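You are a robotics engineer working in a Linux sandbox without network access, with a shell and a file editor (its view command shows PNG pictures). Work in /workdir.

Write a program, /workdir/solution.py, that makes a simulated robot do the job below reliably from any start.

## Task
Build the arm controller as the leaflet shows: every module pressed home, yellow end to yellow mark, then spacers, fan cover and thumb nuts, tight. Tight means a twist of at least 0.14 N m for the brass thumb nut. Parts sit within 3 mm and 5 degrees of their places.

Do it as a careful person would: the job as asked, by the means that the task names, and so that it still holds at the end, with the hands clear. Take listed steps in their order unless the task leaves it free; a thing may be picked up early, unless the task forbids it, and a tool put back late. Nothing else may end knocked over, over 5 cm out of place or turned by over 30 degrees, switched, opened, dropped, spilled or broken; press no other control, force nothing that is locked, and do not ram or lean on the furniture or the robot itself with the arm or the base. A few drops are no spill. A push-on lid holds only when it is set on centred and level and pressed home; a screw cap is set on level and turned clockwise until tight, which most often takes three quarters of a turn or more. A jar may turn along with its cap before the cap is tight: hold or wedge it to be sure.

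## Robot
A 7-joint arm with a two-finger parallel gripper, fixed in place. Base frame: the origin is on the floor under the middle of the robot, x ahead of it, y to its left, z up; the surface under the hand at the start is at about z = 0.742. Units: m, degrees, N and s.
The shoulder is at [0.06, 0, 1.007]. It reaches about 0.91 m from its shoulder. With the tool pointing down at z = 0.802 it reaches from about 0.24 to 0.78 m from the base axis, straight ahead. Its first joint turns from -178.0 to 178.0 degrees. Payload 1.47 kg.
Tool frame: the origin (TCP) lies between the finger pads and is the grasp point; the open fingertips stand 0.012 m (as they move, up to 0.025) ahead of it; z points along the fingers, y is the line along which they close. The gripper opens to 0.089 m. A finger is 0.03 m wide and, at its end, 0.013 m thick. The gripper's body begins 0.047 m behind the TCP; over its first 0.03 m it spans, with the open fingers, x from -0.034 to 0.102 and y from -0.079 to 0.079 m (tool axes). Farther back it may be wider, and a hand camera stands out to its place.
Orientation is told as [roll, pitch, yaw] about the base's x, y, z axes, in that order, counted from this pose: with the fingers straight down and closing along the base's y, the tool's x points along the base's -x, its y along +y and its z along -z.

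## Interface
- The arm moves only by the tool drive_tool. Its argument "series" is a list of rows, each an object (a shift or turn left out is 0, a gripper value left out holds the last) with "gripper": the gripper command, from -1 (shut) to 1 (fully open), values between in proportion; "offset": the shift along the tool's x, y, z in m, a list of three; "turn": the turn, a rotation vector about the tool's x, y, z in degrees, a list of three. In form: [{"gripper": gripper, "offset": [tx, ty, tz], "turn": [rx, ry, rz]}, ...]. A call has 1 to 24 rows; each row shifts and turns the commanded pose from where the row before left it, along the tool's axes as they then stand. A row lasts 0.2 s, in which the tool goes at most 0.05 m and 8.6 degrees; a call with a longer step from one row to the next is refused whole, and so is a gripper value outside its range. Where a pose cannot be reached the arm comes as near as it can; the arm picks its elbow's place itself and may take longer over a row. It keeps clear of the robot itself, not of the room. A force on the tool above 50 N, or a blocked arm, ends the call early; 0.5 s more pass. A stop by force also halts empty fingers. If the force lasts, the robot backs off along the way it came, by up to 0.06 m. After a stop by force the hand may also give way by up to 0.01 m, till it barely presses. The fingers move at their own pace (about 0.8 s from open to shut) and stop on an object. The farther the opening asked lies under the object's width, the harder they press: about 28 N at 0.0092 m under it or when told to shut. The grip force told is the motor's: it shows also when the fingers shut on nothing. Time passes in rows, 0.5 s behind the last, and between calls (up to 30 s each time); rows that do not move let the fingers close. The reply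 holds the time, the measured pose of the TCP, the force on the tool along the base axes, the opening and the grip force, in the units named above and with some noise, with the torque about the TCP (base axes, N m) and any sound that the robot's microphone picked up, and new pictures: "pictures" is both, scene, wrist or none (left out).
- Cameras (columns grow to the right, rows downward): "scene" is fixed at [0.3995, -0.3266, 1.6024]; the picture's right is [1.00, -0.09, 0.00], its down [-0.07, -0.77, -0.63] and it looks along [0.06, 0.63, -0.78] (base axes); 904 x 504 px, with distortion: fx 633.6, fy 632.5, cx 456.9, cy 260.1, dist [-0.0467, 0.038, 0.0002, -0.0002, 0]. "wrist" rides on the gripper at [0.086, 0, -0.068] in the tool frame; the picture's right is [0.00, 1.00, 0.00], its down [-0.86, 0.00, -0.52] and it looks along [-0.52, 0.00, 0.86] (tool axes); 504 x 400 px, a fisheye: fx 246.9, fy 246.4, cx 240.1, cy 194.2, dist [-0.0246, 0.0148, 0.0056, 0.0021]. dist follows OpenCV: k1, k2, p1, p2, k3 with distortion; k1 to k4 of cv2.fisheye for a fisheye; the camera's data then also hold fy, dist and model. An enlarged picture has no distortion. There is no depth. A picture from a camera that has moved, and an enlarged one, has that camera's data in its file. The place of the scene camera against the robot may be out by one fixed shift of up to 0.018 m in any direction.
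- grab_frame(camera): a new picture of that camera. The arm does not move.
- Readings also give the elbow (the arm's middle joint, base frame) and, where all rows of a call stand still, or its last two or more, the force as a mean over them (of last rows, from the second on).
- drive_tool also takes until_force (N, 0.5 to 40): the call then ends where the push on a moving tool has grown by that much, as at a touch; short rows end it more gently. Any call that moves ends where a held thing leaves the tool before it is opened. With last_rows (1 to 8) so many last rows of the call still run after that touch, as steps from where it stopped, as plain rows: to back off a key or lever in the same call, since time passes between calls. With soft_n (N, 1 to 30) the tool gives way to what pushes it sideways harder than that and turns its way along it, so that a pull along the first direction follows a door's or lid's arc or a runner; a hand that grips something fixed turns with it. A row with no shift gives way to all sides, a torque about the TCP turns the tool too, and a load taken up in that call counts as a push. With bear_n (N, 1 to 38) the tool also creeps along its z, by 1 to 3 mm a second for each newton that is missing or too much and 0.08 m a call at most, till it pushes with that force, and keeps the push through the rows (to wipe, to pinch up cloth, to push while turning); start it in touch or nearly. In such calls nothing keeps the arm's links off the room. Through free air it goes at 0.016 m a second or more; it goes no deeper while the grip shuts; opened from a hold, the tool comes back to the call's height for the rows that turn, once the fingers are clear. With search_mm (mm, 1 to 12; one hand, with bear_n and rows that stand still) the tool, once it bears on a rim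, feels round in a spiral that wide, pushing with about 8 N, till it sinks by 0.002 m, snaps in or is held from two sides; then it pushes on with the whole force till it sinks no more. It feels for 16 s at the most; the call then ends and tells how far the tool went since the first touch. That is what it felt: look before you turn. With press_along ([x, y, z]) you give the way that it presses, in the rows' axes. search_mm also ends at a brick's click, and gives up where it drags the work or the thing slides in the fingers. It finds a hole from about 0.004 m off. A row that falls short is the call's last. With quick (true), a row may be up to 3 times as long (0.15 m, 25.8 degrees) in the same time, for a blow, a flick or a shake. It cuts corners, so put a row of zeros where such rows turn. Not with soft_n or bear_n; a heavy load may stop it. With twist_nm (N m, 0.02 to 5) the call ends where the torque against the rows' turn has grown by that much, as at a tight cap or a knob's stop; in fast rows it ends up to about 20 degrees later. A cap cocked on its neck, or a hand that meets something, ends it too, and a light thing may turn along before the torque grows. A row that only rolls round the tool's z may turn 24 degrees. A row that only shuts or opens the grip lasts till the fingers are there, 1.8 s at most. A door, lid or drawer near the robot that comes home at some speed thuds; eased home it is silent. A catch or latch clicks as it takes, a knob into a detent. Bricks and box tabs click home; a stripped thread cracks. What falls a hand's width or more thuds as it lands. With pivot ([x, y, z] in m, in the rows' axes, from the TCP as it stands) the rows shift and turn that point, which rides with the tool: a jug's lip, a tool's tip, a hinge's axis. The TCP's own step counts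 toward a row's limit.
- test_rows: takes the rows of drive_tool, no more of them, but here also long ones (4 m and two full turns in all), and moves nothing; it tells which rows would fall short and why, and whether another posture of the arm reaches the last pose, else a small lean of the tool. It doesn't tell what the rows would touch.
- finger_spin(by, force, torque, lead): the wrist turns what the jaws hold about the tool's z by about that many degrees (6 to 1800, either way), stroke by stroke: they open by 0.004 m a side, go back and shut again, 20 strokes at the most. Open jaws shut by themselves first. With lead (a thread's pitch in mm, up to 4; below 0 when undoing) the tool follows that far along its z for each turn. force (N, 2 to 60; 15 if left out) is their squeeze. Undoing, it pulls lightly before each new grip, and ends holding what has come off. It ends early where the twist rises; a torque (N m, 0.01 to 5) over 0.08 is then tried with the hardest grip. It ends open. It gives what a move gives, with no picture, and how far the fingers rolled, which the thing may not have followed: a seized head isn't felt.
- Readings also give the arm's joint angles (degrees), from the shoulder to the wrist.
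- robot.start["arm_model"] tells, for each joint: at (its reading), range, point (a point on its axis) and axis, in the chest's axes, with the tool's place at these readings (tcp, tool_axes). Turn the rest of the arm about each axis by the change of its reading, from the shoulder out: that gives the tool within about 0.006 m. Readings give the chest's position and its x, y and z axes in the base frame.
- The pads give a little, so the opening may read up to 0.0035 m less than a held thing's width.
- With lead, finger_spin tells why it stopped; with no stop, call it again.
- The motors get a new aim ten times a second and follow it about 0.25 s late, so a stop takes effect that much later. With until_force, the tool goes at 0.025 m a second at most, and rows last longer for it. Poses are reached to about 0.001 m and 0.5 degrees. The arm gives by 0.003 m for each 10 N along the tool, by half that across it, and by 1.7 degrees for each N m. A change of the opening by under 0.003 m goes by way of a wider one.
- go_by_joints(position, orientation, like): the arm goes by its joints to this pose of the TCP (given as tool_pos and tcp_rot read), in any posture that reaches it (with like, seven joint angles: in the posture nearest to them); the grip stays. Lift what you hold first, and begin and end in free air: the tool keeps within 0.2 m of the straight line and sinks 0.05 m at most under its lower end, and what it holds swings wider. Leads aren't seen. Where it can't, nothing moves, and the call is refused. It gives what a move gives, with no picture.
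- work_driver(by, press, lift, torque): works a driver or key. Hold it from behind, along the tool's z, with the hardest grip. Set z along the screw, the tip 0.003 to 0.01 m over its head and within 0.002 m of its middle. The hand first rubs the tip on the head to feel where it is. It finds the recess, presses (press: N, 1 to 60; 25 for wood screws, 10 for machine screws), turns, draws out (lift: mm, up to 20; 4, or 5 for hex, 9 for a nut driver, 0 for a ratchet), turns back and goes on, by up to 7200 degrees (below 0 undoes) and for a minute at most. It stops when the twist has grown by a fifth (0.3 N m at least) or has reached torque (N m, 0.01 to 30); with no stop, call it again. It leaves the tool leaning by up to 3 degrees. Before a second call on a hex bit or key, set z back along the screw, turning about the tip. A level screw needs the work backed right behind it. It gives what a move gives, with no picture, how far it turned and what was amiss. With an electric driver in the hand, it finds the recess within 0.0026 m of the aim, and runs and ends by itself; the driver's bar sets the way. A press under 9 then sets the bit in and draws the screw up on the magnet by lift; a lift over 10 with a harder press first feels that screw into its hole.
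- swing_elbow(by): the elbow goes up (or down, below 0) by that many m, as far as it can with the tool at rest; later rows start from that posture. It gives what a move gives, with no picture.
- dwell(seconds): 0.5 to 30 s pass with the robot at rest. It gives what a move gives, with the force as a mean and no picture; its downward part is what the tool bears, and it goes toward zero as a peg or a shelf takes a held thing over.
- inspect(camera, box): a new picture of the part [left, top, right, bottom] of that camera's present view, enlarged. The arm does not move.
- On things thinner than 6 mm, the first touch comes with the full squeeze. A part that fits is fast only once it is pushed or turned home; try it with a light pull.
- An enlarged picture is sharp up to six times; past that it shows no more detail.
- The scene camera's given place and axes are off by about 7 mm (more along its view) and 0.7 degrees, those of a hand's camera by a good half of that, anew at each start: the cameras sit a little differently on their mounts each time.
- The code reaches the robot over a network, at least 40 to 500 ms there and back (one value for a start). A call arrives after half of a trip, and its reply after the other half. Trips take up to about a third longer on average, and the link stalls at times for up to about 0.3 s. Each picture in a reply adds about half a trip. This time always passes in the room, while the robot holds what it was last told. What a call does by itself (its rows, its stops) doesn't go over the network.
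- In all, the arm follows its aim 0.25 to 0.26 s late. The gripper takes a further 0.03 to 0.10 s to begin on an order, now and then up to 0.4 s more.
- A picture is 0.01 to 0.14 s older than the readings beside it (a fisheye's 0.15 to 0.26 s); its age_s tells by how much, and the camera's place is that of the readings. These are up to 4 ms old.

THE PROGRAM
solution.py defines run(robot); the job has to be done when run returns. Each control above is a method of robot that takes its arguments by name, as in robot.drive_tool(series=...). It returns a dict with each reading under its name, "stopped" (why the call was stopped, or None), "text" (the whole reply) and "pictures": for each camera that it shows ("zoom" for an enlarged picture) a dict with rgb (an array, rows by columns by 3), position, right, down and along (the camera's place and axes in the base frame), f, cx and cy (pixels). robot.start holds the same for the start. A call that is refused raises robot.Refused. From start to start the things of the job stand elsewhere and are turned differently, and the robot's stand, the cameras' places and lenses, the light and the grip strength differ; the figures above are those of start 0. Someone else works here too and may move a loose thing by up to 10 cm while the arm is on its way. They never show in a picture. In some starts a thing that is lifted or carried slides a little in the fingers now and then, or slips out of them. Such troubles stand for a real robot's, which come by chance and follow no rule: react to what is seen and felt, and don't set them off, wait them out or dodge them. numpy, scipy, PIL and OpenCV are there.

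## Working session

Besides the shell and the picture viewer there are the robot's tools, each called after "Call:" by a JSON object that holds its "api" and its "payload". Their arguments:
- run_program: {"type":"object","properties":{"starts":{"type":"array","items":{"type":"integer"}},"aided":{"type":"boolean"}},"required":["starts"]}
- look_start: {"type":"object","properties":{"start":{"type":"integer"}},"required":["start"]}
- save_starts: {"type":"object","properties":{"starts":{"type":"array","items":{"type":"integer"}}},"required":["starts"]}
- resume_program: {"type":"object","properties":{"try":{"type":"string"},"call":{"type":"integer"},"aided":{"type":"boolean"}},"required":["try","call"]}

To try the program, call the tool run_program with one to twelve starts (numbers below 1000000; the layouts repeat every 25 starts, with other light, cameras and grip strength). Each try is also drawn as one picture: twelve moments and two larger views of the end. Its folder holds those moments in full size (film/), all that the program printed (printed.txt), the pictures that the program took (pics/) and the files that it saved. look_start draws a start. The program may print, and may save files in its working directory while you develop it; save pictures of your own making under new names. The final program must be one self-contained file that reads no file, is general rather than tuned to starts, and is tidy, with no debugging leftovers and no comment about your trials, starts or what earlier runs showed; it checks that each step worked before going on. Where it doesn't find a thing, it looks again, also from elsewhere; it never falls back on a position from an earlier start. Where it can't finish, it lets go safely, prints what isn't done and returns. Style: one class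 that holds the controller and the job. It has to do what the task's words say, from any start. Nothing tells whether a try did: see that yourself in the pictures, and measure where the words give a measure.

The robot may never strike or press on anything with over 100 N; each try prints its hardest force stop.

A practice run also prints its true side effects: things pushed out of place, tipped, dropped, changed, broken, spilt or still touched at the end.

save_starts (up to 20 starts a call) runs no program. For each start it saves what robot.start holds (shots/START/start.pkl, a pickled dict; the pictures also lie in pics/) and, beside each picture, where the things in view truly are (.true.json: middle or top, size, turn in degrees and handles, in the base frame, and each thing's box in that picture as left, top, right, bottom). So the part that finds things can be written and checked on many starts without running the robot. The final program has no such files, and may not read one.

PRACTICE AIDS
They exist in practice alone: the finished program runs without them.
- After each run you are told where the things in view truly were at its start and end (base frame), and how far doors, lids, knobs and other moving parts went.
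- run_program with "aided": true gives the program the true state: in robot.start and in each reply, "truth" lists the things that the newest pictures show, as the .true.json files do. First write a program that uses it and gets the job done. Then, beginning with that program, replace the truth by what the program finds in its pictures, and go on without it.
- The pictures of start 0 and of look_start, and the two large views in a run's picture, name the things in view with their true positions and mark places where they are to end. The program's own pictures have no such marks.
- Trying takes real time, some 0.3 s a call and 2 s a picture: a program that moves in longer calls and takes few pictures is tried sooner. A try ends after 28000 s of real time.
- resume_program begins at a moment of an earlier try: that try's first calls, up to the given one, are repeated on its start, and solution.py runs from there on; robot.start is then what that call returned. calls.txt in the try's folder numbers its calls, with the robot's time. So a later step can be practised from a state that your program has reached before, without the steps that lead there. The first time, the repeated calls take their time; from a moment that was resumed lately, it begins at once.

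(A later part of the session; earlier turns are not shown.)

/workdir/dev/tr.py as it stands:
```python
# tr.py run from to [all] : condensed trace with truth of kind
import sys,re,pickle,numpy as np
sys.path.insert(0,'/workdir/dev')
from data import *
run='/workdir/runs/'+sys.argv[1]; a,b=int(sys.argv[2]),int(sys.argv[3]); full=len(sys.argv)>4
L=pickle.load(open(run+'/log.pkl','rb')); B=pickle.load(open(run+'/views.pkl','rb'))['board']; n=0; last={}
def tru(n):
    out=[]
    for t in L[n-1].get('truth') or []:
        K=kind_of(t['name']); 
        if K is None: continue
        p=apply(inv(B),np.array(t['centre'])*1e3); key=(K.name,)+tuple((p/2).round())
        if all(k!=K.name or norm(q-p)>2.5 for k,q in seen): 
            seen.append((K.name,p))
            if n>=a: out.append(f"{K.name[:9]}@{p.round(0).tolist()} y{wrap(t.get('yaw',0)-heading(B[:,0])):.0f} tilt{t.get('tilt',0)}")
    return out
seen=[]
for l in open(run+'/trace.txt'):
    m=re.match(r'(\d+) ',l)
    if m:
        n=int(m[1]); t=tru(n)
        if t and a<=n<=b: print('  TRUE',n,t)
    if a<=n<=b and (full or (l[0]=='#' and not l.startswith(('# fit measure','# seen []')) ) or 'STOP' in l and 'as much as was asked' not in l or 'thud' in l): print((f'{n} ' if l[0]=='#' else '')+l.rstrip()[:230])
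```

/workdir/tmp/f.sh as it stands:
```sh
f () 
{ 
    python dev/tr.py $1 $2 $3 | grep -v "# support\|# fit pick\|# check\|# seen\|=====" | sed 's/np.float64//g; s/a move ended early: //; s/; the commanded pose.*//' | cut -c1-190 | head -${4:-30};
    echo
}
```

```bash
cd /workdir/dev; cat src/f_bench.py
```

```text
    # ------------------------------------------------------------ the board, the bench and the loose parts

    def flatten(self, view, frame, reach):
        """The view laid flat on the frame's plane in 2 mm cells: their places, hues and saturations."""
        steps = np.arange(-reach, reach, 2.0)
        places = np.dstack(np.meshgrid(steps, steps, 0))
        points = apply(frame, places)
        pixels = self.project(view, points).astype(np.float32)
        sight = points - view.camera[:3, 3]
        pixels[sight @ view.camera[:3, 2] < 0.45 * norm(sight, axis=2)] = -9
        hue, saturation, light = self.hues(cv2.remap(view.rgb, pixels, None, cv2.INTER_LINEAR))
        return places[..., :2].astype(np.float32), hue, saturation * (light > -2.3)

    def spot_board(self, view, depth):
        """The rough pose of the board from its green of at least that saturation, or None."""
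        places, hue, saturation = self.flatten(view, shift(z=self.table + BOARD_HEIGHT), 900)
        green = largest((hue > 105) & (hue < 180) & (saturation > depth))
        if not green.any():
            return None
        centre, sides, yaw = cv2.minAreaRect(places[green])
        if abs(max(sides) - 195) > 45 or abs(min(sides) - 135) > 40:
            return None
        pose = shift(*centre, self.table + BOARD_HEIGHT) @ turn(Z, yaw + 90 * (sides[0] < sides[1]))
        return pose if pose[:2, 1] @ centre > 0 else pose @ turn(Z, 180)

    def glimpses(self):
        """Rough poses of the board, first from the scene camera, then from the hand high over the bench."""
        scene = self.view(self.call('grab_frame', camera='scene')['pictures']['scene'])
        yield self.spot_board(scene, 0.43)
        for yaw in heading(self.tool[:3, 3]) * np.linspace(1, -1, 5):
            self.travel(turn(Z, yaw) @ shift(420, 0, self.table + 350) @ hand(0, 25))
            yield self.spot_board(self.look(), 0.2)

    def find_board(self):
        """Finds the board and the bench round it, and calibrates the hand's camera on the board."""
        for rough in self.glimpses():
            if rough is None:
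                continue
            centre = rough[:3, 3]
            self.travel(self.facing(centre, 380, heading(centre - self.shoulder), 25, 25))
            overview, far = self.look(), self.look(centre, 330, settle=False)
            rough = self.spot_board(far, 0.1)
            if rough is None:
                continue
            self.board, _, quality = max((self.fit([far], MARKINGS, rough @ turn(Z, side), (20, 20, 5, 1, 1, 5),
                                                   (12, 8, 5, 3, 2, 1)) for side in (0, 180)), key=lambda fit: fit[2])
            self.board = shift(*self.board[:2, 3], self.table + BOARD_HEIGHT) @ turn(Z, heading(self.board[:, 0]))
            if quality > 0.5:
                self.find_bench(overview)
                if self.calibrate(far):
                    overview.camera = overview.tool @ self.mount
                    self.find_bench(overview)
                    return
        raise RuntimeError('the board was not found')

    def calibrate(self, far):
        """Fits the board's pose and the camera's mount to views from several sides."""
        views, along = [far], heading(self.board[:, 0])
        for u, v, yaw, tilt, distance in ((45, -20, 0, 0, 170), (0, 15, 90, 40, 170), (0, 0, 90, 0, 260), (-45, 20, 180, 0, 170)):
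            point = apply(self.board, (u, v, 0))
            views.append(self.go_and_look(point, distance, 0.8 * distance, [along + yaw, along + yaw + 20, along + yaw - 20],
                                          (tilt, tilt + 15), 28 if distance < 200 else 15))
        views = [view for view in views if view is not None]
        for shape, reaches in ((MARKINGS, (12, 8, 5, 3, 2, 1, 0.6)), (BOARD, (0.8, 0.6, 0.4, 0.4))):
            board, correction, quality = self.fit(views, shape, self.board, (10, 10, 10, 0.01, 0.01, 3, 4, 4, 6, 0.7, 0.7, 0.7), reaches)
            self.board = board
            for view in views:
                view.camera = view.camera @ correction
        if quality < 0.65 or len(views) < 4:
            return False
        self.mount, self.table = inv(far.tool) @ far.camera, self.board[2, 3] - BOARD_HEIGHT
        return True

    def find_bench(self, view):
        """Measures the mat and the leaflet that leans behind the board; plans the places to survey from."""
        bench = self.board @ shift(z=-BOARD_HEIGHT)
        places, hue, saturation = self.flatten(view, bench, 500)
        u, v = np.moveaxis(places, 2, 0)
        blue = (abs(hue - MAT_HUE) < 9) & (saturation > 0.2)
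        mat = largest(blue & (saturation > 0.75 * np.median(saturation[blue & (norm(places, axis=2) < 200)])))
        (left, right), front = np.percentile(u[mat & (v < 100)], (0.2, 99.8)), np.percentile(v[mat], 0.2)
        foot = np.median(np.where(mat & (v < 260), v, 0).max(0)[abs(u[0]) < 100]) + 4
        beside = u[mat & (abs(v - foot - 20) < 2)]
        centre = (beside[beside < 0].max(initial=left) + beside[beside > 0].min(initial=right)) / 2
        stand = bench @ shift(centre, foot, 1)
        sheet, _, quality = self.fit([view], LEAFLET, stand @ turn(X, 60), (15, 15, 0.01, 1, 0.01, 3), (20, 12, 8, 5, 3, 2), stand)
        centre, foot, _ = apply(inv(bench), sheet[:3, 3])
        spare = 2 if quality > 0.5 else 15
        self.mat = np.array([[left, front], [right, foot + 188]])
        self.furniture = [region(sheet, (-210 - spare, -spare, -300), (210 + spare, 300, spare)),
                          region(bench, (-1500, foot + 188, -50), (1500, 900, 1500)),
                          region(bench, (-1500, 70, -50), (left - 22, foot + 8, 12)),
                          region(bench, (-1500, 70, -50), (left - 42, foot - 15, 55)),
                          region(bench @ shift(0, foot + 5) @ turn(X, 60), (-1500, 0, -300), (left - 52, 300, 0))]
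        columns = np.linspace(left + 70, right - 70, 4)
        corners = [(left + centre - 250) / 2, foot + 95], [(right + centre + 250) / 2, foot + 95]
        rows = [(column, row) for k, column in enumerate(columns) for row in (foot - 85, front + 90)[::(-1) ** k]]
        self.tiles = [apply(bench, (*tile, 0)) for tile in (corners[0], *rows, corners[1])]

    def backdrop(self):
        """Bodies on which no part is sought: the furniture, and all that is well beyond the mat."""
        (left, front), (right, _) = self.mat
        beyond = [((-1500, -1500), (left - 50, 1500)), ((right + 25, -1500), (1500, 1500)), ((-1500, -1500), (1500, front - 22))]
        return self.furniture + [region(self.board, (*low, -20), (*high, -10)) for low, high in beyond]

    def scan(self, view):
        """Brings the list of loose parts up to date with what the view shows."""
        found = self.sightings(view, [shape for shape in KINDS if shape in self.needed])
        for part in self.parts[:]:
            twins = [seen for seen in found if min(norm(middle(seen) - middle(part)), norm(seen.spot - part.spot)) < 16]
            corners = apply(part.pose, np.array(list(product(*np.transpose(part.kind.boxes[-1])))))
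            pixels = self.project(view, corners) / view.rgb.shape[1::-1]
            shown = ((pixels > 0.04) & (pixels < 0.96)).all() and not hidden(
                corners, view.camera[:3, 3], self.furniture[:1] + view.fingers).any()
            if twins and twins[0].trust < part.trust - 0.3 * shown:
                found = [seen for seen in found if seen is not twins[0]]
            elif twins or shown:
                self.forget(part)
        self.parts += found
        for cover, part in product(self.parts, repeat=2):
            if cover.kind is COVER and cover.trust > SURE and part is not cover and part.trust < 0.95:
                if (abs(apply(inv(cover.pose), part.spot)[:2]) < (100, 70)).all():
                    part.trust = min(part.trust, DOUBTFUL)

    def forget(self, part):
        self.parts = [other for other in self.parts if other is not part]

    def look_down(self, point, distance, span, side=0):
        yaws = heading(point - self.shoulder) + side + np.array([0, 45, -45, 90, -90, 135, -135])
        return self.go_and_look(point, distance, span, yaws)

    def look_over(self, point, distance=330, span=280, side=0):
        """Scans the bench round the point from above."""
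        view = self.look_down(point, distance, span, side)
        if view is not None:
            self.scan(view)

    def side_views(self, point, shape):
        """Close views of a part at the point from two sides."""
        outward, framing = heading(point - self.shoulder), (280, 300) if shape is COVER else (170, 110)
        views = [self.go_and_look(point, *framing, outward + side * np.array([55, 35, 75, 0, 110, 140]), (45, 35, 25, 10))
                 for side in (1, -1)]
        return [view for view in views if view is not None]

    def study(self, sighting, shape):
        """Looks at a sighting from two more sides to tell whether it is a part of that shape, and how it lies."""
        views = sighting.views + self.side_views(sighting.spot, shape)
        shapes = [other for other in sighting.suspects if (other is COVER) == (shape is COVER)]
        part = self.lie_of(views, [self.weigh(view) for view in views], shapes, sighting.spot)
        part.spot, part.suspects, part.peak, part.marked = middle(part), shapes, sighting.peak, True
        if part.trust > SURE:
            self.upset.append(part.kind)
            self.forget(sighting)
            self.parts.append(part)
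        return part

    def picture_board(self):
        """Views of the board from above and from two sides, to tell later what has changed on it."""
        centre = self.board[:3, 3]
        outward = heading(centre - self.shoulder)
        views = [self.go_and_look(centre, 330, 310, outward + side + np.array([0, 20, -20, 40, -40]), (tilt, tilt - 10))
                 for side, tilt in ((0, 12), (75, 42), (-75, 42))]
        self.board_views = [view for view in views if view is not None]

    def search_board(self, shape):
        """A part of this shape that has come to lie on the board since it was last pictured, or None."""
        points = apply(self.board, np.mgrid[-120:121:3, -84:85:3, -3:55:3].reshape(3, -1).T)
        sheets, votes = [], np.zeros(len(points))
        for earlier in self.board_views:
            self.travel(earlier.tool)
            sheet = self.weigh(self.look(self.board[:3, 3], 310), earlier)
            layers = sheet.evidence[[sheet.names.index(name) for name in shape.colours], ..., SLACK, SLACK]
            fresh = ndimage.gaussian_filter(layers.max(0).clip(0, 3), 4)
            votes += ndimage.map_coordinates(fresh, self.project(sheet, points).T[::-1], order=1) / len(self.board_views)
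            sheets.append(sheet)
        self.vote = votes.max()
        if votes.max() < 0.6:
            return None
        point = points[votes.argmax()]
        above = self.look_down(point, *((300, 300) if shape is COVER else (200, 130)))
        part = self.lie_of([above] * (above is not None) + self.side_views(point, shape), sheets, [shape], point)
        return part if part.trust > 0.5 else None

    def examine(self, point, shape):
        """Looks closely at what lies at the point; gives it if it is surely a part of that shape."""
        def sighting(point, side):
            self.parts = [part for part in self.parts if norm(part.spot - point) > 1]
            self.look_over(point, *((300, 280) if shape is COVER else (200, 150)), side)
            near = [part for part in self.parts if part.views and norm(part.spot - point) < 25]
            return min(near, key=lambda part: norm(part.spot - point), default=None)

        def sure(part):
            return part.trust > SURE and part.marked

        part = sighting(point, 0)
        if part and not sure(part) and shape not in self.upset:
            part = sighting(part.spot, 60)
        if part and shape in part.suspects and (shape in self.upset or not sure(part)):
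            part = self.study(part, shape)
        return part if part and sure(part) and part.kind is shape else None

    def locate(self, shape):
        """Finds a loose part of this shape, searching outward from where one was last seen.

        A part that has just been dropped is sought first where nothing lay before.
        """
        def known(part):
            return part.kind is shape and part.trust > SURE

        def remoteness(part):
            return norm(part.spot - point) if known(part) else 1000 + (norm(part.spot - point) + 100) / part.peak

        part = self.search_board(shape) if shape in self.upset else None
        if part is not None:
            return part
        point, dropped, self.dropped = self.last_seen, self.dropped, False
        visited = [part.spot for part in self.parts if part.trust > SURE and (dropped or not known(part))]
        places = [point] + sorted(self.tiles, key=lambda tile: norm(tile - point))
        if dropped:
            self.look_over(point)
        for side, place in product((0, 50, -50), places):
            for _ in range(6):
                leads = [part for part in self.parts
                         if shape in part.suspects and all(norm(part.spot - spot) > 12 for spot in visited)]
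                if not leads:
                    break
                lead = min(leads, key=remoteness)
                visited.append(lead.spot)
                part = self.examine(lead.spot, shape)
                if part is not None:
                    self.last_seen = part.spot
                    return part
                if known(lead):
                    self.look_over(lead.spot)
            self.look_over(place, side=side)
            visited = [] if place is places[-1] else visited
        raise LookupError(f'no {shape.name} was found')
```

```bash
cd /workdir/dev; cat src/g_grasp.py src/h_job.py
```

```text
    # ------------------------------------------------------------ picking up and putting down

    def room(self, tool, gap, obstacles, back):
        """What a pose and the straight way back from it have to spare, from obstacles and from the end of the arm's reach."""
        way = [shift(*(share * back)) @ tool for share in (0, 0.3, 1)]
        return min(4 * self.clearance(tool, gap, obstacles[-1:]) - 4, *(self.spare_reach(pose) / 2 for pose in way),
                   *(self.clearance(pose, gap, obstacles[:-1]) for pose in way))

    def reachable(self, tool, back):
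        start, end = self.posture(shift(*back) @ tool), self.posture(tool)
        return start is not None and end is not None and abs(end - start).max() < 45

    def fitting_grips(self, shape):
        """The poses of a part in the hand in which it can be set on the board."""
        along, height, across = shape.hold
        return [inv(shift(along, 0, height + fingertip(shape.width)) @ hand(across + yaw))
                for yaw in range(0, 360, 15 if not shape.turns else 90 if shape is COVER else 180)]

    def seats(self, shape, seat, grip, obstacles):
        """The hand's poses that put the held part on its seat, each with its clearance and posture."""
        for yaw in range(0, 360, 360 // shape.turns if shape.turns else 20):
            pose = seat @ turn(Z, yaw)
            room = self.room(pose @ inv(grip), shape.width + 6, obstacles, Z * 50)
            joints = self.posture(pose @ inv(grip))
            if room > 1 and self.reachable(pose @ inv(grip), Z * 50) and (shape is not NUT or joints[6] < -100):
                yield Record(pose=pose, room=room, joints=joints)

    def plan_fitting(self, part, seat):
        """The best grasp from which the part can go straight to its seat, or None."""
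        shape, back, obstacles, plans = part.kind, 50 * part.pose[:3, 2], self.obstacles(part), []
        for grip, play in product(self.fitting_grips(shape) if back[2] > 44 else [], (10, 6)):
            tool = part.pose @ inv(grip)
            room = self.room(tool, shape.width + play, obstacles, back)
            if room > 2 and self.reachable(tool, back):
                wrist = self.posture(tool)[6]
                ends = [end.joints[6] for end in self.seats(shape, seat, grip, obstacles)] if shape.turns else [wrist]
                plans += [Record(tool=inv(grip), grip=grip, width=shape.width, opening=shape.width + play, back=back,
                                 rest=np.eye(4), tolerance=2,
                                 cost=abs(wrist - self.joints[6]) + abs(end - wrist) - 40 * min(room, 10) - 30 * play)
                          for end in ends]
        return min(plans, key=attrgetter('cost'), default=None)

    def try_grasp(self, part, side, stance, obstacles):
        """The grasp from that side with the hand in this stance, and what it costs.

        The stance tells how the hand tilts when it takes the part and when it puts it down, how it is askew
        and rolled, how high and how far along the fingertips stand, and how steeply they come down.
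        """
        tilt, later, skew, roll, raised, offset, steep = stance
        turned = later - tilt
        shape, pose, centre = part.kind, part.pose, shift(*middle(part))
        tips = hand(side.yaw) @ shift(offset) @ turn(Y, tilt)
        tips[2, 3] = apply(pose, shape.corners)[:, 2].min() - centre[2, 3] + raised + 16 * abs(np.sin(np.radians(tilt)))
        askew = centre @ turn(Z, skew) @ turn(hand(side.yaw)[:3, 0], roll)
        overlap, widths = 15, []
        for frame in (centre, askew):
            along, across, ahead = apply(inv(frame @ tips) @ pose, shape.edges[0]).T
            depth = np.minimum(15 - abs(along), -ahead)
            overlap = min(overlap, *((depth - 2.5 * (face.max() - face)).max() for face in (across, -across)))
            widths.append(2 * abs(across).max())
        width, opening = widths[0], widths[1] + 7
        square = tips @ shift(z=-fingertip(width))
        tool = askew @ square
        back = -50 * (tool @ turn(Y, -steep * tilt))[:3, 2]
        room = min(self.room(tool, opening, obstacles, back), 2 * (overlap - 3))
        grip, rest = inv(centre @ square) @ pose, grounded(shape, turn(tips[:3, 1], turned) @ pose)
        drop = max(0, 1.5 - self.clearance(shift(z=self.table) @ rest @ inv(grip), width, obstacles[-1:]))
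        short, end, over = side.ends[(round(turned) + np.array([-9, 0, 9])) % 360]
        fall = drop + side.heights[round(turned) % 360] - side.heights[end]
        upright = (turn(tips[:3, 1], end) @ pose)[2, 2]
        lean = np.degrees(np.arccos(np.clip(abs(upright) if shape is SPACER else upright, -1, 1)))
        cost = (abs(stance) @ [0.4, 0, 0.6, 1.5, 1, 0.3, 1] + width / 2 + side.slope + 12 * fall + lean + 100 * (lean > 15)
                + 30 * (short != over) - 6 * min(room, 8) - 60 * min(room, 2))
        return Record(tool=inv(pose) @ tool, grip=grip, width=width, opening=opening, back=back, rest=rest, tolerance=max(width - 5, 9),
                      room=room, cost=cost, stance=stance, side=side, fall=fall, lean=lean)

    def plan_moving(self, part):
        """The best grasp by which the part can be put down elsewhere, and more upright if it has fallen; or None."""
        shape, pose, obstacles, plans = part.kind, part.pose, self.obstacles(part), []
        if shape.turns:
            lines = [pose[:3, 0], pose[:3, 1]]
        elif abs(pose[2, 2]) > 0.9:
            lines = [turn(Z, yaw)[:3, 0] for yaw in range(0, 180, 45)]
        else:
            lines = [np.cross(Z, pose[:3, 2])]
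        for line, yaw in product(lines + [pose[:3, 2]] * (shape is not SPACER), (90, -90)):
            if abs(line[2]) < 0.6:
                side = Record(yaw=heading(line) + yaw, slope=100 * abs(line[2]))
                side.heights, side.ends = toppling(shape, pose, hand(side.yaw)[:3, 1])
                best = differential_evolution(lambda stance: self.try_grasp(part, side, stance, obstacles).cost,
                                              STANCES, popsize=7, maxiter=40, tol=0, polish=False)
                plans.append(self.try_grasp(part, side, best.x, obstacles))
        plans = [plan for plan in plans if plan.room > -0.5 and plan.fall < 7 and self.reachable(pose @ plan.tool, plan.back)]
        return min(plans, key=attrgetter('cost'), default=None)

    def pick(self, part, plan):
        """Checks from just above that the part is still there, takes it and lifts it."""
        shape = part.kind
        self.travel(shift(*plan.back) @ part.pose @ plan.tool)
        self.grip(plan.opening)
        view = self.look(middle(part), 260 if shape is COVER else 110)
        lean = 0.01 if part.pose[2, 2] > 0.9999 else 3
        pose = self.fit(part.views + [view], shape, part.pose, (1, 1, 1, lean, lean, 3), (1.5, 1, 0.6, 0.4))[0]
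        (met, lacking), (before, lacked) = (self.support(seen, shape, pose) for seen in (view, part.views[0]))
        if met / (met + lacking + 1) < 0.65 * before / (before + lacked + 1):
            self.upset.append(shape)
            raise RuntimeError(f'the {shape.name} is not where it was')
        tool = pose @ plan.tool
        self.move(shift(*(plan.back / 2)) @ tool)
        if not self.follow([tool], until_force=5, pause=2):
            self.settle(tool, (1, 1, 1), 1.3)
        elif self.tool[2, 3] > tool[2, 3] + 2:
            self.upset.append(shape)
            self.move(shift(*plan.back) @ self.aim)
            raise RuntimeError(f'the fingers met something on their way to the {shape.name}')
        self.grip(0)
        self.forget(part)
        miss = difference(self.tool, tool)
        self.held = Record(kind=shape, grip=shift(miss[0], 0, miss[2]) @ plan.grip, rest=plan.rest, width=self.gap,
                           origin=pose, tolerance=plan.tolerance)
        if abs(self.gap - plan.width) > plan.tolerance:
            self.let_go(plan.back)
            self.lose(shape)
            raise RuntimeError(f'the fingers did not close on the {shape.name} as they should')
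        self.move(shift(z=8) @ self.aim, shift(*(plan.back * [1, 1, 0] + Z * CARRY_HEIGHT)) @ self.aim, step=20)
        self.check_grip()

    def check_grip(self):
        if abs(self.gap - self.held.width) > self.held.tolerance or self.gap < 4:
            raise RuntimeError(f'the {self.held.kind.name} has slipped')

    def lose(self, shape):
        """Notes that a part lies somewhere under the hand, in whatever way."""
        self.upset.append(shape)
        self.held, self.dropped, self.last_seen = None, True, np.r_[self.tool[:2, 3], self.table]

    def let_go(self, back):
        """Opens the fingers a little and draws them back."""
        self.grip(max(self.gap, self.held.width) + 7)
        self.held = None
        self.move(shift(*(back / 5)) @ self.aim, shift(*back) @ self.aim, step=15)

    def free_spots(self):
        """Places on the mat with room round them, in easy reach and well away from its edge, the nearest first."""
        (left, front), (right, back) = self.mat
        cells = np.array(list(product(np.arange(left + 50, right - 50, 12), np.arange(front + 35, back, 12), [-BOARD_HEIGHT])))
        spots, obstacles = apply(self.board, cells), self.obstacles()[:-1]
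        room = (obstacles[..., :3] @ (spots + Z * 2).T + obstacles[..., 3:]).max(1).min(0)
        cost = (norm(spots - self.tool[:3, 3], axis=1) / 20 - np.minimum(room, 60) + np.maximum(front + 100 - cells[:, 1], 0) / 3
                + np.maximum(abs(norm(spots[:, :2], axis=1) - 490) - 130, 0))
        return spots[np.argsort(cost)]

    def put_down(self):
        """Sets the held part on a free spot of the mat."""
        held, obstacles = self.held, self.obstacles()
        if held.kind is COVER:
            poses = [held.origin]
        else:
            outward = heading(held.rest[:3, 2] + 0.2 * np.cross(Z, (held.rest @ inv(held.grip))[:3, 1]))
            poses = (shift(*spot) @ turn(Z, heading(spot) - outward + side) @ held.rest
                     for spot in self.free_spots()[:240:3] for side in (0, 45, -45, 90, -90, 135, -135, 180))
        for pose in poses:
            tool = pose @ inv(held.grip)
            back = 50 * (Z - tool[:3, 2]) / norm(Z - tool[:3, 2])
            if held.kind is COVER or (self.clearance(tool, held.width + 7, obstacles[:-1]) > 8 and self.reachable(tool, Z * CARRY_HEIGHT)
                                      and self.room(shift(z=10) @ tool, held.width + 7, obstacles, back) > 5):
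                break
        else:
            raise RuntimeError(f'there is no room to put the {held.kind.name} down')
        self.travel(shift(z=CARRY_HEIGHT) @ tool)
        self.move(shift(z=25) @ tool, step=20)
        self.check_grip()
        self.follow([shift(z=-8) @ tool], until_force=2.5)
        self.last_seen = apply(pose, held.kind.middle)
        self.upset.append(held.kind)
        self.parts.append(Record(kind=held.kind, pose=pose, trust=1.0, spot=self.last_seen, suspects=[held.kind], views=[]))
        if self.tool[2, 3] > tool[2, 3] + 13:
            raise RuntimeError(f'something lies where the {held.kind.name} was to go')
        self.let_go(back)

    # ------------------------------------------------------------ the job

    def fetch(self, shape, seat):
        """Picks up a part of this shape so that it can be set on the seat, moving or righting it first if need be."""
        for _ in range(6):
            part = self.locate(shape)
            plan = self.plan_fitting(part, seat)
            if plan is not None:
                self.pick(part, plan)
                return
            plan = self.plan_moving(part)
            if plan is None:
                raise RuntimeError(f'there is no way to grasp the {shape.name}')
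            self.pick(part, plan)
            self.put_down()
        raise RuntimeError(f'the {shape.name} could not be brought into a pose to fit it from')

    def height_over(self, seat):
        return (self.tool @ self.held.grip)[2, 3] - seat[2, 3]

    def measure_grip(self):
        """Looks whether the part has slid down in the fingers, and allows for it."""
        held, pose = self.held, self.tool @ self.held.grip
        view = self.look(apply(pose, held.kind.middle), 240 if held.kind is COVER else 70)
        self.check_grip()
        frame = shift(*(apply(pose, held.kind.middle) - self.tool[:3, 3])) @ self.tool
        fits = [self.fit([view], held.kind, shift(z=-slide) @ pose, (0.5, 0.3, 1 if slide else 0.3, 0.3, 2, 0.5),
                         (1.2, 0.8, 0.5, 0.4), shift(z=-slide) @ frame) for slide in (0, 2.5, 5, 7.5)]
        seen, _, quality = max(fits, key=lambda fit: fit[2])
        if quality > fits[0][2] + 0.06:
            held.grip = shift(z=pose[2, 3] - seen[2, 3]) @ held.grip

    def hover(self, seat, height):
        """Brings the held part over its seat, that far above it, and centres it there."""
        self.travel(shift(z=max(height + 20, self.table + CARRY_HEIGHT - seat[2, 3])) @ seat @ inv(self.held.grip))
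        self.measure_grip()
        goal = shift(z=height) @ seat @ inv(self.held.grip)
        if self.follow([goal], until_force=2.5):
            self.follow([shift(z=3) @ self.aim], until_force=4)
        self.check_grip()
        self.settle(goal, (1, 1, 0), 0.3)

    def sink(self, seat, force):
        """Lowers the held part until it bears that force, feeling for the way in if it stops short."""
        self.follow([shift(z=-self.height_over(seat) - 3 - force / 2) @ self.aim], until_force=force)
        if self.height_over(seat) > 1.5 and not self.clicked:
            self.feel(force)
        self.check_grip()
        if abs(self.height_over(seat)) > 5:
            raise RuntimeError(f'the {self.held.kind.name} does not go home')

    def feel(self, force):
        self.call('drive_tool', series=[{}] * 3, bear_n=max(10, force), search_mm=3)
        self.aim = self.tool

    def holds(self):
        """Whether the held part withstands a light pull."""
        start = self.tool
        self.aim = start
        stop = self.follow([shift(z=4) @ start], until_force=2.5)
        self.follow([start], until_force=4)
        self.check_grip()
        return bool(stop)

    def press_home(self, seat):
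        self.sink(seat, 20)
        if not self.clicked:
            self.feel(25)
        if not self.clicked and not (abs(self.height_over(seat)) < 1.5 and self.holds()):
            raise RuntimeError(f'the {self.held.kind.name} does not hold')

    def screw_on(self, seat):
        """Starts the nut on its stud, checks that the thread has caught, and runs it down until it is tight."""
        self.follow([shift(z=-self.height_over(seat)) @ self.aim], until_force=2)
        self.call('drive_tool', series=[{'turn': [0, 0, 15]}] * 17, bear_n=3)
        if not self.holds():
            raise RuntimeError('the nut did not catch its thread')
        rolled, stop = 0, None
        while not stop and rolled < 12 * 360:
            reply = self.call('finger_spin', by=1440, force=20, torque=NUT_TWIST, lead=1)
            self.aim, rolled, stop = self.tool, rolled + max(90, abs(reply['fingers rolled'])), reply['stopped']
        if rolled < 3 * 360 or 'torque asked' not in (stop or ''):
            self.unscrew()
            raise RuntimeError('the nut did not run down its stud')

    def unscrew(self):
        for _ in range(4):
            self.call('finger_spin', by=-1440, force=20, torque=2 * NUT_TWIST, lead=-1)
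            self.aim = self.tool
            if self.gap < NUT.width + 2:
                return
        self.let_go(Z * 50)
        raise LookupError('a nut neither comes tight nor comes off')

    def fit_part(self, shape, seat):
        """Fetches one part, sets it on its seat and lets go."""
        self.fetch(shape, seat)
        ends = list(self.seats(shape, seat, self.held.grip, self.obstacles()))
        if not ends:
            raise RuntimeError(f'the seat of the {shape.name} is out of reach')
        seat = min(ends, key=lambda end: abs(end.joints[6] - self.joints[6]) - 40 * min(end.room, 14)).pose
        on_studs = shape in (SPACER, COVER, NUT)
        self.hover(seat, self.board[2, 3] + (STUD_TOP if on_studs else SOCKET_TOP) + 3 - seat[2, 3])
        self.clicked = False
        if shape is NUT:
            self.screw_on(seat)
        elif on_studs:
            self.sink(seat, 6)
        else:
            self.press_home(seat)
        self.fitted.append(Record(kind=shape, pose=seat))
        self.needed.pop(0)
        self.let_go(Z * 50)

    def free_hand(self):
        """Raises the hand clear of the work, and puts down what it still holds."""
        if self.held is not None and self.gap < 4:
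            self.lose(self.held.kind)
        rise = self.table + CARRY_HEIGHT + (75 if self.held else 35) - self.tool[2, 3]
        if rise > 0:
            self.follow([shift(z=rise) @ self.aim], step=20, until_force=20)
        if self.held is not None:
            self.held.tolerance = FULL_GAP
            self.check_grip()
            self.put_down()

    def assemble(self):
        self.find_board()
        for tile in self.tiles:
            self.look_over(tile, span=260)
        self.picture_board()
        for step, (shape, place) in enumerate(PLACES):
            self.last_seen = self.board[:3, 3]
            for attempt in range(10):
                try:
                    if attempt:
                        self.free_hand()
                    if len(self.fitted) == step:
                        self.fit_part(shape, self.board @ shift(*place))
                    self.picture_board()
                    break
                except RuntimeError as trouble:
                    print(f'Trying again: {trouble}.')
            else:
                raise LookupError(f'the {shape.name} could not be fitted')

    def withdraw(self):
        """Leaves the hand empty and well above the work."""
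        for _ in range(3):
            with suppress(RuntimeError):
                self.free_hand()
        with suppress(RuntimeError):
            if self.held is not None:
                self.follow([shift(z=self.table - self.tool[2, 3]) @ self.aim], until_force=2.5)
                self.let_go(Z * 50)
            self.follow([shift(z=max(0, self.table + 200 - self.tool[2, 3])) @ self.aim])

    def work(self):
        try:
            self.assemble()
        except (LookupError, RuntimeError) as trouble:
            print(f'Giving up: {trouble}.')
        self.withdraw()
        if self.needed:
            print('Not fitted:', ', '.join(shape.name for shape in self.needed))
        else:
            print('The controller is built.')


def run(robot):
    Assembler(robot).work()
```

```bash
cd /workdir/dev; cat dev.py inj.py ed.py; cat tmp/f.sh; cat data.py; ls tmp; ls ../runs | tail -40; df -h /workdir | tail -1
```

```text
"""Development runner: the real program with a trace."""
import os; os.environ['OMP_NUM_THREADS']=os.environ['OPENBLAS_NUM_THREADS']='1'
import sys; sys.path.insert(0,'/workdir/dev')
import pickle, traceback, time
import main
from main import *
from trace import Trace
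cv2.setNumThreads(1)
def f(x,n=1): return np.round(np.asarray(x,float),n).tolist()
class Dev(Assembler):
    def __init__(s,robot):
        s.tr=Trace(robot); s.views=[]; s.depth=0; super().__init__(s.tr)
    def uv(s,p): return f(apply(inv(s.board),p),0)
    def say(s,p): return f'{p.kind.name[:9]}@{s.uv(middle(p))[:2]} y{heading((inv(s.board)@p.pose)[:,0]):.0f}'+(f' up{p.pose[2,2]:.2f}' if p.pose[2,2]<.999 else '')+(f' m{p.merit:.2f}' if hasattr(p,'merit') else '')+(f' t{p.trust:.2f}' if hasattr(p,'trust') else '')
    def look(s,*a,**k):
        v=super().look(*a,**k); v.call=len(s.tr.log)
        s.views.append(dict({k:x for k,x in vars(v).items() if k!='rgb'},caller=[x.name for x in traceback.extract_stack()[-2::-1][:6]],held=None if s.held is None else (s.held.kind.name,s.held.grip),done=len(s.fitted),board=s.board,truth=s.tr.log[-1].get('truth')))
        return v
    def fit(s,views,shape,pose,*a,**k):
        r=super().fit(views,shape,pose,*a,**k); c=sys._getframe(1).f_code.co_name
        if c not in('verify','fitted'): s.tr.note('fit',c,shape.name,'q%.2f'%r[2],f(difference(pose,r[0]),2))
        return r
    def verify(s,view,sheet,shape,pose,*a,**k):
        r=super().verify(view,sheet,shape,pose,*a,**k); c=sys._getframe(1).f_code.co_name
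        if c!='refined': s.tr.note('verify',c,s.say(r),f(difference(pose,r.pose),2))
        return r
    def sightings(s,*a,**k):
        r=super().sightings(*a,**k); s.tr.note('seen',[s.say(p) for p in r if p.trust>.55]); return r
    def plan_moving(s,p):
        r=super().plan_moving(p); s.tr.note('moving',s.say(p),r and (f(r.stance,0),'room',round(r.room),'w',round(r.width),'fall',round(r.fall,1),'lean',round(r.lean))); return r
    def fit_part(s,shape,seat):
        s.tr.note('=====',len(s.fitted),shape.name); s.snap()
        try: return super().fit_part(shape,seat)
        except RuntimeError as e: s.tr.note('!!!!!',e); raise
    def sink(s,seat,force):
        s.tr.note('miss',f((s.tool@s.held.grip)[:3,3]-seat[:3,3],2))
        try: return super().sink(seat,force)
        finally: s.tr.note('sunk',f((s.tool@s.held.grip)[:3,3]-seat[:3,3],2),s.clicked)
    def screw_on(s,seat):
        s.tr.note('miss',f((s.tool@s.held.grip)[:3,3]-seat[:3,3],2))
        try: return super().screw_on(seat)
        finally: s.held and s.tr.note('screwed',f((s.tool@s.held.grip)[:3,3]-seat[:3,3],2))
    def study(s,p,shape):
        r=super().study(p,shape); s.tr.note('studied',s.say(r),'q%.2f'%r.quality,'z%.1f'%(apply(r.pose,r.kind.corners)[:,2].min()-s.table),[k.name[:4] for k in r.suspects]); return r
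    def search_board(s,shape):
        s.vote=-1; r=super().search_board(shape); s.tr.note('board search vote %.2f'%s.vote,r and (s.say(r),'z%.1f'%s.uv(middle(r))[2],'q%.2f'%r.quality)); return r
    def picture_board(s):
        super().picture_board()
        if s.fitted:
            p=s.fitted[-1]; out=[]
            for v in s.board_views:
                w=Record(**{**vars(v),'assembly':v.assembly[:-len(p.kind.boxes)]}); m,l=Assembler.support(s,w,p.kind,p.pose); out.append(round(m/(m+l+1),2))
            s.tr.note('check',p.kind.name,out)
    def support(s,*a):
        r=super().support(*a)
        if sys._getframe(2).f_code.co_name=='pick': s.tr.note('support %.2f'%(r[0]/(sum(r)+1)))
        return r
    def measure_grip(s):
        g=s.held.grip; super().measure_grip()
        if g is not s.held.grip: s.tr.note('SLID',f(s.held.grip[2,3]-g[2,3]))
    def snap(s):
        name=lambda k:k.name
        s.tr.save(False); pickle.dump(dict(views=s.views,mount=s.mount,board=s.board,furniture=s.furniture,mat=s.mat,tiles=s.tiles),open('views.pkl','wb'))
        with open('states.pkl','ab') as o: pickle.dump((len(s.tr.log),dict(mount=s.mount,board=s.board,table=s.table,furniture=s.furniture,mat=s.mat,tiles=s.tiles,aim=s.aim,
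            parts=[(p.kind.name,p.pose,p.trust) for p in s.parts],upset=[k.name for k in s.upset],fitted=[(p.kind.name,p.pose) for p in s.fitted])),o)
def run(robot,cls=Dev):
    a=cls(robot)
    try: a.work()
    except Exception as e: print('ENDED',len(a.fitted),repr(e)); a.tr.note(traceback.format_exc())
    finally: a.snap(); a.tr.save(); print('done',len(a.fitted),'t',a.tr.log[-1].get('t'),'cpu',round(time.process_time()))
"""Practice only: opens the fingers now and then while a part is carried, to try the recovery."""
from dev import *
import dev
class Inject(Dev):
    P=0.6; MODES=['board']*6+['hover']*3; KINDS=None; NUTJAM=0.0
    def __init__(s,robot):
        super().__init__(robot); s.rng=np.random.default_rng(int(abs(s.mount).sum()*1e4)%100000); s.mode=None; s.stats=[]
    def call(s,name,**kw):
        rows=kw.get('series')
        if name=='drive_tool' and s.held is not None and s.mode and 'gripper' not in rows[0]:
            who=[x.name for x in traceback.extract_stack()[-2::-1][:4]]; pose=s.aim
            for k,row in enumerate(rows):
                pose=pose@motion(np.r_[1e3*np.array(row.get('offset',[0,0,0])),row.get('turn',[0,0,0])])
                uv=abs(apply(inv(s.board),pose[:3,3])[:2]); over=(uv<(105,70)).all(); last=who[1]=='hover'
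                if last or s.mode=='board' and over and s.rng.random()<.5 or s.mode=='any' and s.rng.random()<.07:
                    cut=[dict(r) for r in rows[:k+1]]; cut[-1]['gripper']=min(1,(s.gap+14)/44.5-1); cut+=[dict(r) for r in rows[k+1:k+2]]
                    s.tr.note('INJECT',s.mode,s.uv(pose[:3,3])); s.mode=None
                    super().call(name,series=cut); r=dict(super().call(name,series=[{'gripper':-1.0}]))
                    if s.gap>4: s.grip(s.gap+7); s.aim=s.tool; s.follow([shift(z=40)@s.aim],step=15); s.grip(0)
                    r['stopped']='injected: the held thing left the tool'; return r
        return super().call(name,**kw)
    def assemble(s):
        s.find_board()
        for tile in s.tiles: s.look_over(tile,span=260)
        for step,(shape,place) in enumerate(PLACES):
            s.picture_board()
            s.last_seen=s.board[:3,3]; n=len(s.fitted); t0=len(s.tr.log)
            s.mode=mode=s.rng.choice(s.MODES) if s.rng.random()<(1 if shape is COVER else s.P) else None
            why=[]
            for attempt in range(5):
                try:
                    if attempt: s.free_hand()
                    if len(s.fitted)==n: s.fit_part(shape,s.board@shift(*place))
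                    break
                except RuntimeError as e: why.append(str(e)[:40])
                except LookupError as e: why.append(repr(e)); s.tr.note(traceback.format_exc()); break
            ok=len(s.fitted)>n; s.tr.note('RESULT',step,shape.name,mode,ok,why)
            if not ok or len(why)>bool(mode): print(step,shape.name,mode,'ok' if ok else 'FAILED',why[bool(mode):],f'calls {t0}-{len(s.tr.log)}')
            s.stats.append((bool(mode),ok))
            if not ok:
                s.needed.pop(0); s.withdraw()
                if shape in(SPACER,COVER): break
        print('drops',sum(m for m,o in s.stats),'recovered',sum(m and o for m,o in s.stats))
    def locate(s,shape):
        s.looks=0; 
        try: return super().locate(shape)
        finally: s.looks=-999
    looks=-999
    def look_over(s,*a,**k):
        s.looks+=1
        if s.looks>14: raise LookupError('search cut short')
        return super().look_over(*a,**k)
def run(robot): dev.run(robot,Inject)
def sub(p,a,b,n=1):
    s=open(p).read(); assert s.count(a)==n,(p,a,s.count(a)); open(p,'w').write(s.replace(a,b))
def between(p,a,b,new):
    s=open(p).read(); i=s.index(a); j=s.index(b,i) if b else len(s); open(p,'w').write(s[:i]+new+s[j:])
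A,B,C,D,E,F,G,H=[f'/workdir/dev/src/{n}.py' for n in 'a_head b_things c_robot d_fit e_find f_bench g_grasp h_job'.split()]
import sys; sys.path.insert(0,'/workdir/dev')
import pickle,glob,cv2,numpy as np
from types import SimpleNamespace as Record
np.set_printoptions(precision=2,suppress=True,linewidth=170)
def load(run):
    D=pickle.load(open(f'{run}/views.pkl','rb')); D['views']=[Record(**dict(v,rgb=cv2.imdecode(v['rgb'],1))) for v in D['views']]; D['start']=int(run.split('start')[1]); return D
def sheet(ims,cols,name='/workdir/tmp/m.png',size=None):
    if size: ims=[cv2.resize(i,None,fx=size/max(i.shape[:2]),fy=size/max(i.shape[:2]),interpolation=cv2.INTER_AREA) for i in ims]
    h=max(i.shape[0] for i in ims); w=max(i.shape[1] for i in ims); out=np.zeros((-(-len(ims)//cols)*h,cols*w,3),np.uint8)
    for k,i in enumerate(ims): out[k//cols*h:k//cols*h+i.shape[0],k%cols*w:k%cols*w+i.shape[1]]=i
    cv2.imwrite(name,out[...,::-1])
from main import *
def asm(D):
    st=pickle.load(open(f'/workdir/shots/{D["start"]%25}/start.pkl','rb')); a=Assembler(Record(start=st)); a.mount=D['mount']; return a
def draw(a,v,shape,pose,im=None,k=1):
    im=cv2.resize(v.rgb,None,fx=k,fy=k) if im is None else im
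    P,px,ac,w=a.find_edges(v,v.camera,shape,pose,2.5); uv=a.project(v,apply(pose,P))
    for p,q,ww in zip(uv,px,w): cv2.circle(im,tuple((((p+.5)*k-.5)*8).astype(int)),6,(0,255,0) if ww>.3 and norm(p-q)<1.2 else (255,0,0) if ww>.3 else (255,0,255),-1,cv2.LINE_AA,3)
    return im
RUNS=sorted(glob.glob('/workdir/runs/01[12]_*'))
def calibrated(r):
    D=load(r); a=asm(D); B,M=pickle.load(open('/workdir/tmp/cal.pkl','rb'))[r]; a.mount=a.mount@M; a.board=B; a.table=742.
    for v in D['views']: v.camera=v.camera@M
    return D,a
def kind_of(name):
    for k,K in (('red d',RED),('purple d',PURPLE),('teal p',POWER),('black r',RADIO),('blue p',PROCESSOR),('relay',RELAY),('terminal',PLUG),('spacer',SPACER),('thumb',NUT),('fan c',COVER)):
        if k in name: return K
def truths(v):
    return [(K,shift(t['centre'][0]*1e3,t['centre'][1]*1e3,742)@turn(Z,t.get('yaw',0)),t) for t in v.truth or [] for K in [kind_of(t['name'])] if K]
def run_views(run):
    run=run if '/' in run else '/workdir/runs/'+run
    D=pickle.load(open(f'{run}/views.pkl','rb')); D['start']=int(run.split('start')[1])
    fs=[f for f in glob.glob(f'{run}/pics/*.png') if 'scene' not in f and '/000_' not in f]
    import os; fs.sort(key=lambda f:(int(os.path.basename(f).split('_')[0]),'zoom' in f,f))
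    if len(fs)!=len(D['views']): print('count differs',len(fs),len(D['views']))
    class V(Record):
        def __getattr__(s,k):
            if k=='rgb': s.rgb=cv2.imread(s.file)[...,::-1].copy(); return s.rgb
            if k=='fingers': return Assembler.fingers(Record(gap=s.gap,tool=s.tool))
            if k=='assembly': s.assembly=np.array([region(s.board,*b) for b in BOARD.boxes]); return s.assembly
            raise AttributeError(k)
    D['views']=[V(**v,file=f) for v,f in zip(D['views'],fs)]; D['by']={v.call:v for v in D['views']}
    return D
BYNAME={k.name:k for k in KINDS}
def states(run):
    run=run if '/' in run else '/workdir/runs/'+run; out=[]
    with open(run+'/states.pkl','rb') as o:
        while True:
            try: out.append(pickle.load(o))
            except EOFError: return out
def restore(run,call):
    """assembler as at the last snapshot before this call"""
    D=run_views(run); a=asm(D); n,s=[x for x in states(run) if x[0]<=call][-1]
    for k in 'mount board table furniture mat tiles aim'.split(): setattr(a,k,s[k])
    a.parts=[Record(kind=BYNAME[k],pose=p,trust=t,spot=apply(p,BYNAME[k].middle),suspects=[BYNAME[k]],views=[],peak=1) for k,p,t in s['parts']]; a.fitted=[Record(kind=BYNAME[k],pose=p) for k,p in s['fitted']]
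    a.needed=a.needed[len(a.fitted):]
    return D,a
013_start11
013_start2
013_start3
013_start5
014_start25
014_start28
014_start31
014_start32
014_start33
014_start35
015_start26
015_start27
015_start30
015_start36
015_start50
015_start53
016_start100
016_start101
016_start102
016_start104
016_start105
016_start107
016_start109
016_start112
017_start100
017_start101
017_start102
017_start104
017_start105
017_start107
017_start109
017_start112
018_start125
018_start126
018_start127
018_start129
018_start130
018_start132
018_start134
018_start137
/dev/vda        252G  2.9G   79G   4% /cat: tmp/f.sh: No such file or directory
ls: cannot access 'tmp': No such file or directory
```

```bash
cd /workdir; cat tmp/f.sh; cat dev/tr.py dev/trace.py dev/fails.py; cat tmp/g4.py; cat tmp/g3.py | head -40; cat tmp/s2.py | head -40
```

```text
f () 
{ 
    python dev/tr.py $1 $2 $3 | grep -v "# support\|# fit pick\|# check\|# seen\|=====" | sed 's/np.float64//g; s/a move ended early: //; s/; the commanded pose.*//' | cut -c1-190 | head -${4:-30};
    echo
}
# tr.py run from to [all] : condensed trace with truth of kind
import sys,re,pickle,numpy as np
sys.path.insert(0,'/workdir/dev')
from data import *
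run='/workdir/runs/'+sys.argv[1]; a,b=int(sys.argv[2]),int(sys.argv[3]); full=len(sys.argv)>4
L=pickle.load(open(run+'/log.pkl','rb')); B=pickle.load(open(run+'/views.pkl','rb'))['board']; n=0; last={}
def tru(n):
    out=[]
    for t in L[n-1].get('truth') or []:
        K=kind_of(t['name']); 
        if K is None: continue
        p=apply(inv(B),np.array(t['centre'])*1e3); key=(K.name,)+tuple((p/2).round())
        if all(k!=K.name or norm(q-p)>2.5 for k,q in seen): 
            seen.append((K.name,p))
            if n>=a: out.append(f"{K.name[:9]}@{p.round(0).tolist()} y{wrap(t.get('yaw',0)-heading(B[:,0])):.0f} tilt{t.get('tilt',0)}")
    return out
seen=[]
for l in open(run+'/trace.txt'):
    m=re.match(r'(\d+) ',l)
    if m:
        n=int(m[1]); t=tru(n)
        if t and a<=n<=b: print('  TRUE',n,t)
    if a<=n<=b and (full or (l[0]=='#' and not l.startswith(('# fit measure','# seen []')) ) or 'STOP' in l and 'as much as was asked' not in l or 'thud' in l): print((f'{n} ' if l[0]=='#' else '')+l.rstrip()[:230])
"""Development wrapper: records each call of the program."""
import pickle, time, re, numpy as np
SKIP=('t','tool_pos','tcp_rot','wrist_force','moment','finger_gap','gripper_force','joint angles','elbow','chest position','chest axes',"joints allow a turn about the tool's z of",'stopped')
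class Trace:
    def __init__(s,robot):
        s.r=robot; s.start=robot.start; s.Refused=robot.Refused; s.log=[]; s.f=open('trace.txt','w',buffering=1); s.t0=time.time(); s.cpu=time.process_time(); s.tag=''
    def note(s,*a): print('#',*a,file=s.f)
    def __getattr__(s,name):
        def f(**kw):
            cpu=time.process_time()-s.cpu
            try: r=getattr(s.r,name)(**kw)
            except s.Refused as e: s.note('refused',name,e); raise
            e={k:v for k,v in r.items() if k!='pictures'}
            e['pictures']={c:{k:v for k,v in p.items() if k!='rgb'} for c,p in (r.get('pictures') or {}).items()}
            e.update(name=name,kw=kw,tag=s.tag); s.log.append(e)
            o=' '.join(f'{k}={v if k!="series" else len(v)}' for k,v in kw.items() if k not in('position','orientation','like','seconds','camera'))
            if 'series' in kw and 'gripper' in kw['series'][0]: o+=' g=%.1f'%((kw['series'][0]['gripper']+1)*44.5)
            line=f'{len(s.log)} {name.replace("drive_tool","drive")} {o}'
            if 'tool_pos' in r:
                ex=[l[:90] for l in r['text'].split('\n') if l.split(':')[0] not in SKIP and not l.startswith('stopped') and (not l.startswith('mean force') or max(map(abs,eval(l[11:])))>1.2)]
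                line+=f" t{r['t']} {[round(v*1e3,1) for v in r['tool_pos']]} {r['tcp_rot']} gap {r['finger_gap']*1e3:.1f}"
                if np.abs(r['wrist_force']).max()>2: line+=f" F{r['wrist_force']}"
                if abs(r['moment'][2])>.07: line+=f" Mz{r['moment'][2]}"
                if r['stopped']: line+=' STOP '+re.sub(r'; the commanded.*','',r['stopped'])[:100]
                if ex: line+=' '+str(ex)
            if cpu>1: line+=f' cpu{cpu:.1f}'
            print(line,file=s.f); s.cpu=time.process_time()
            return r
        return f
    def save(s,end=True): pickle.dump(s.log,open('log.pkl','wb')); end and s.note('real',round(time.time()-s.t0),'cpu',round(time.process_time()))
# list every drop: where it came to rest, and the outcome
import sys,re,pickle,glob
sys.path.insert(0,'/workdir/dev')
from data import *
for run in sorted(glob.glob('/workdir/runs/'+sys.argv[1]+'*')):
    L=pickle.load(open(run+'/log.pkl','rb')); B=pickle.load(open(run+'/views.pkl','rb'))['board']; n=0; drop=None
    for l in open(run+'/trace.txt'):
        m=re.match(r'(\d+) ',l)
        if m: n=int(m[1])
        if l.startswith('# ====='): K=BYNAME[l.split(' ',3)[3].strip()]
        if l.startswith('# INJECT') and drop is None:
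            before=[np.array(t['centre'])*1e3 for e in L[:n] for t in e.get('truth') or [] if kind_of(t['name']) is K]
            drop=f'{n} none'
            for e in L[n+3:n+40]:
                T=[t for t in e.get('truth') or [] if kind_of(t['name']) is K and min([norm(np.array(t['centre'])*1e3-b) for b in before]+[9])>2]
                if T: t=T[0]; drop=f"{n} {apply(inv(B),np.array(t['centre'])*1e3).round(0).tolist()} y{wrap(t.get('yaw',0)-heading(B[:,0])):.0f} tilt{t.get('tilt',0)}"; break
        if l.startswith('# RESULT'):
            if drop: print(run[-3:],l[9:].split('[')[0],drop,len(eval(l[l.index('['):])))
            drop=None
import os; os.environ['OMP_NUM_THREADS']=os.environ['OPENBLAS_NUM_THREADS']='1'
import sys; sys.path.insert(0,'/workdir/dev')
from data import *
from collections import Counter
for run,call,K,pos,rot,st in (('018_start127',90,RED,(46,30,18),turn(X,180),(-10,69,0,-1,8,8,0)),('018_start132',1220,RELAY,(86,-13,11),turn(Z,116)@turn(X,180),(-22,68,-2,0,3,10,0))):
  D,a=restore(run,call); L=pickle.load(open(f'/workdir/runs/{run}/log.pkl','rb')); a.read(L[{90:94,1220:1227}[call]])
  pose=a.board@shift(*pos)@rot@shift(*-K.middle); part=Record(kind=K,pose=pose); ob=a.obstacles()
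  for line,yaw in product(pose[:3,:2].T,(90,-90)):
    side=Record(yaw=heading(line)+yaw,slope=0); side.heights,side.ends=toppling(K,pose,hand(side.yaw)[:3,1])
    p=a.try_grasp(part,side,np.array(st,float),ob)
    if abs(wrap(heading((pose@p.tool)[:,1])-heading(a.tool[:,1])))>10: continue
    held=a.held=Record(kind=K,grip=p.grip,rest=p.rest,width=p.width); C=Counter(); print(run,a.joints,p.room,(p.rest@inv(p.grip))[:3].round(2).tolist())
    outward = heading(held.rest[:3, 2] + 0.2 * np.cross(Z, (held.rest @ inv(held.grip))[:3, 1]))
    for spot in a.free_spots()[:240:12]:
      for s in (0, 45, -45, 90, -90, 135, -135, 180):
        P=shift(*spot) @ turn(Z, heading(spot) - outward + s) @ held.rest; tool=P@inv(held.grip); back = 50 * (Z - tool[:3, 2]) / norm(Z - tool[:3, 2])
        c=(s,round(wrap(heading(tool[:,2])-heading(spot))),bool(a.clearance(tool, held.width + 7, ob[:-1]) > 8), bool(a.reachable(tool, Z * CARRY_HEIGHT)), bool(a.room(shift(z=10) @ tool, held.width + 7, ob, back) > 5))
        if all(c[2:]): c+=(a.route(shift(z=65)@tool) is not None,a.posture(tool).round(-1)[[4,6]].tolist().__repr__())
        C[c]+=1
    for k,v in sorted(C.items()): print('  ',k,v)
from g1 import *
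for c in CASES[int(sys.argv[1])::2]:
    a,part=case(*c); print(c[0],c[3],flush=True)
    for k in range(2):
        t=time.time(); r=a.plan_moving(part); print('  ',r and (r.stance.round(1).tolist(),'room %.1f fall %.1f lean %.0f cost %.0f'%(r.room,r.fall,r.lean,r.cost)),round(time.time()-t),flush=True)
import sys,re,pickle,glob,os
sys.path.insert(0,'/workdir/dev')
from data import *
R=[];S=[]
for run in sorted(glob.glob('/workdir/runs/01[78]*')):
    L=pickle.load(open(run+'/log.pkl','rb')); B=pickle.load(open(run+'/views.pkl','rb'))['board']
    ls=open(run+'/trace.txt').read().split('\n'); n=0
    for i,l in enumerate(ls):
        m=re.match(r'(\d+) ',l)
        if m: n=int(m[1])
        if l.startswith('# fit pick'):
            a,b=(float(ls[i+k].split()[-1]) for k in (1,2)); R.append((round(a/max(b,.01),2),a,run[-12:],n,l[11:24]))
        m=re.match(r"# (studied|board search vote \S+) \(?'?(.*?)@\[(.*?), (.*?)\].* t(\S+?)[', ].*q([\d.]+)",l)
        if m:
            T=[(kind_of(t['name']),apply(inv(B),np.array(t['centre'])*1e3)) for e in L[max(0,n-12):n] for t in e.get('truth') or [] if kind_of(t['name'])]
            d=min([norm(p[:2]-[float(m[3]),float(m[4])]) for k,p in T if k.name.startswith(m[2])]+[99])
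            S.append((m[1][:5],d<5,float(m[6]),float(m[5]),m[2],run[-12:],n))
R.sort(); print(len(R)); print([r[:2] for r in R[:70]])
for w in ('studi','board'):
  for ok in (True,False):
    x=sorted((s[2],s[3]) for s in S if s[0]==w and s[1]==ok and 'thumb' not in s[4]); print(w,ok,len(x),x[:30] if ok else [y for y in x if y[0]>.45])
```

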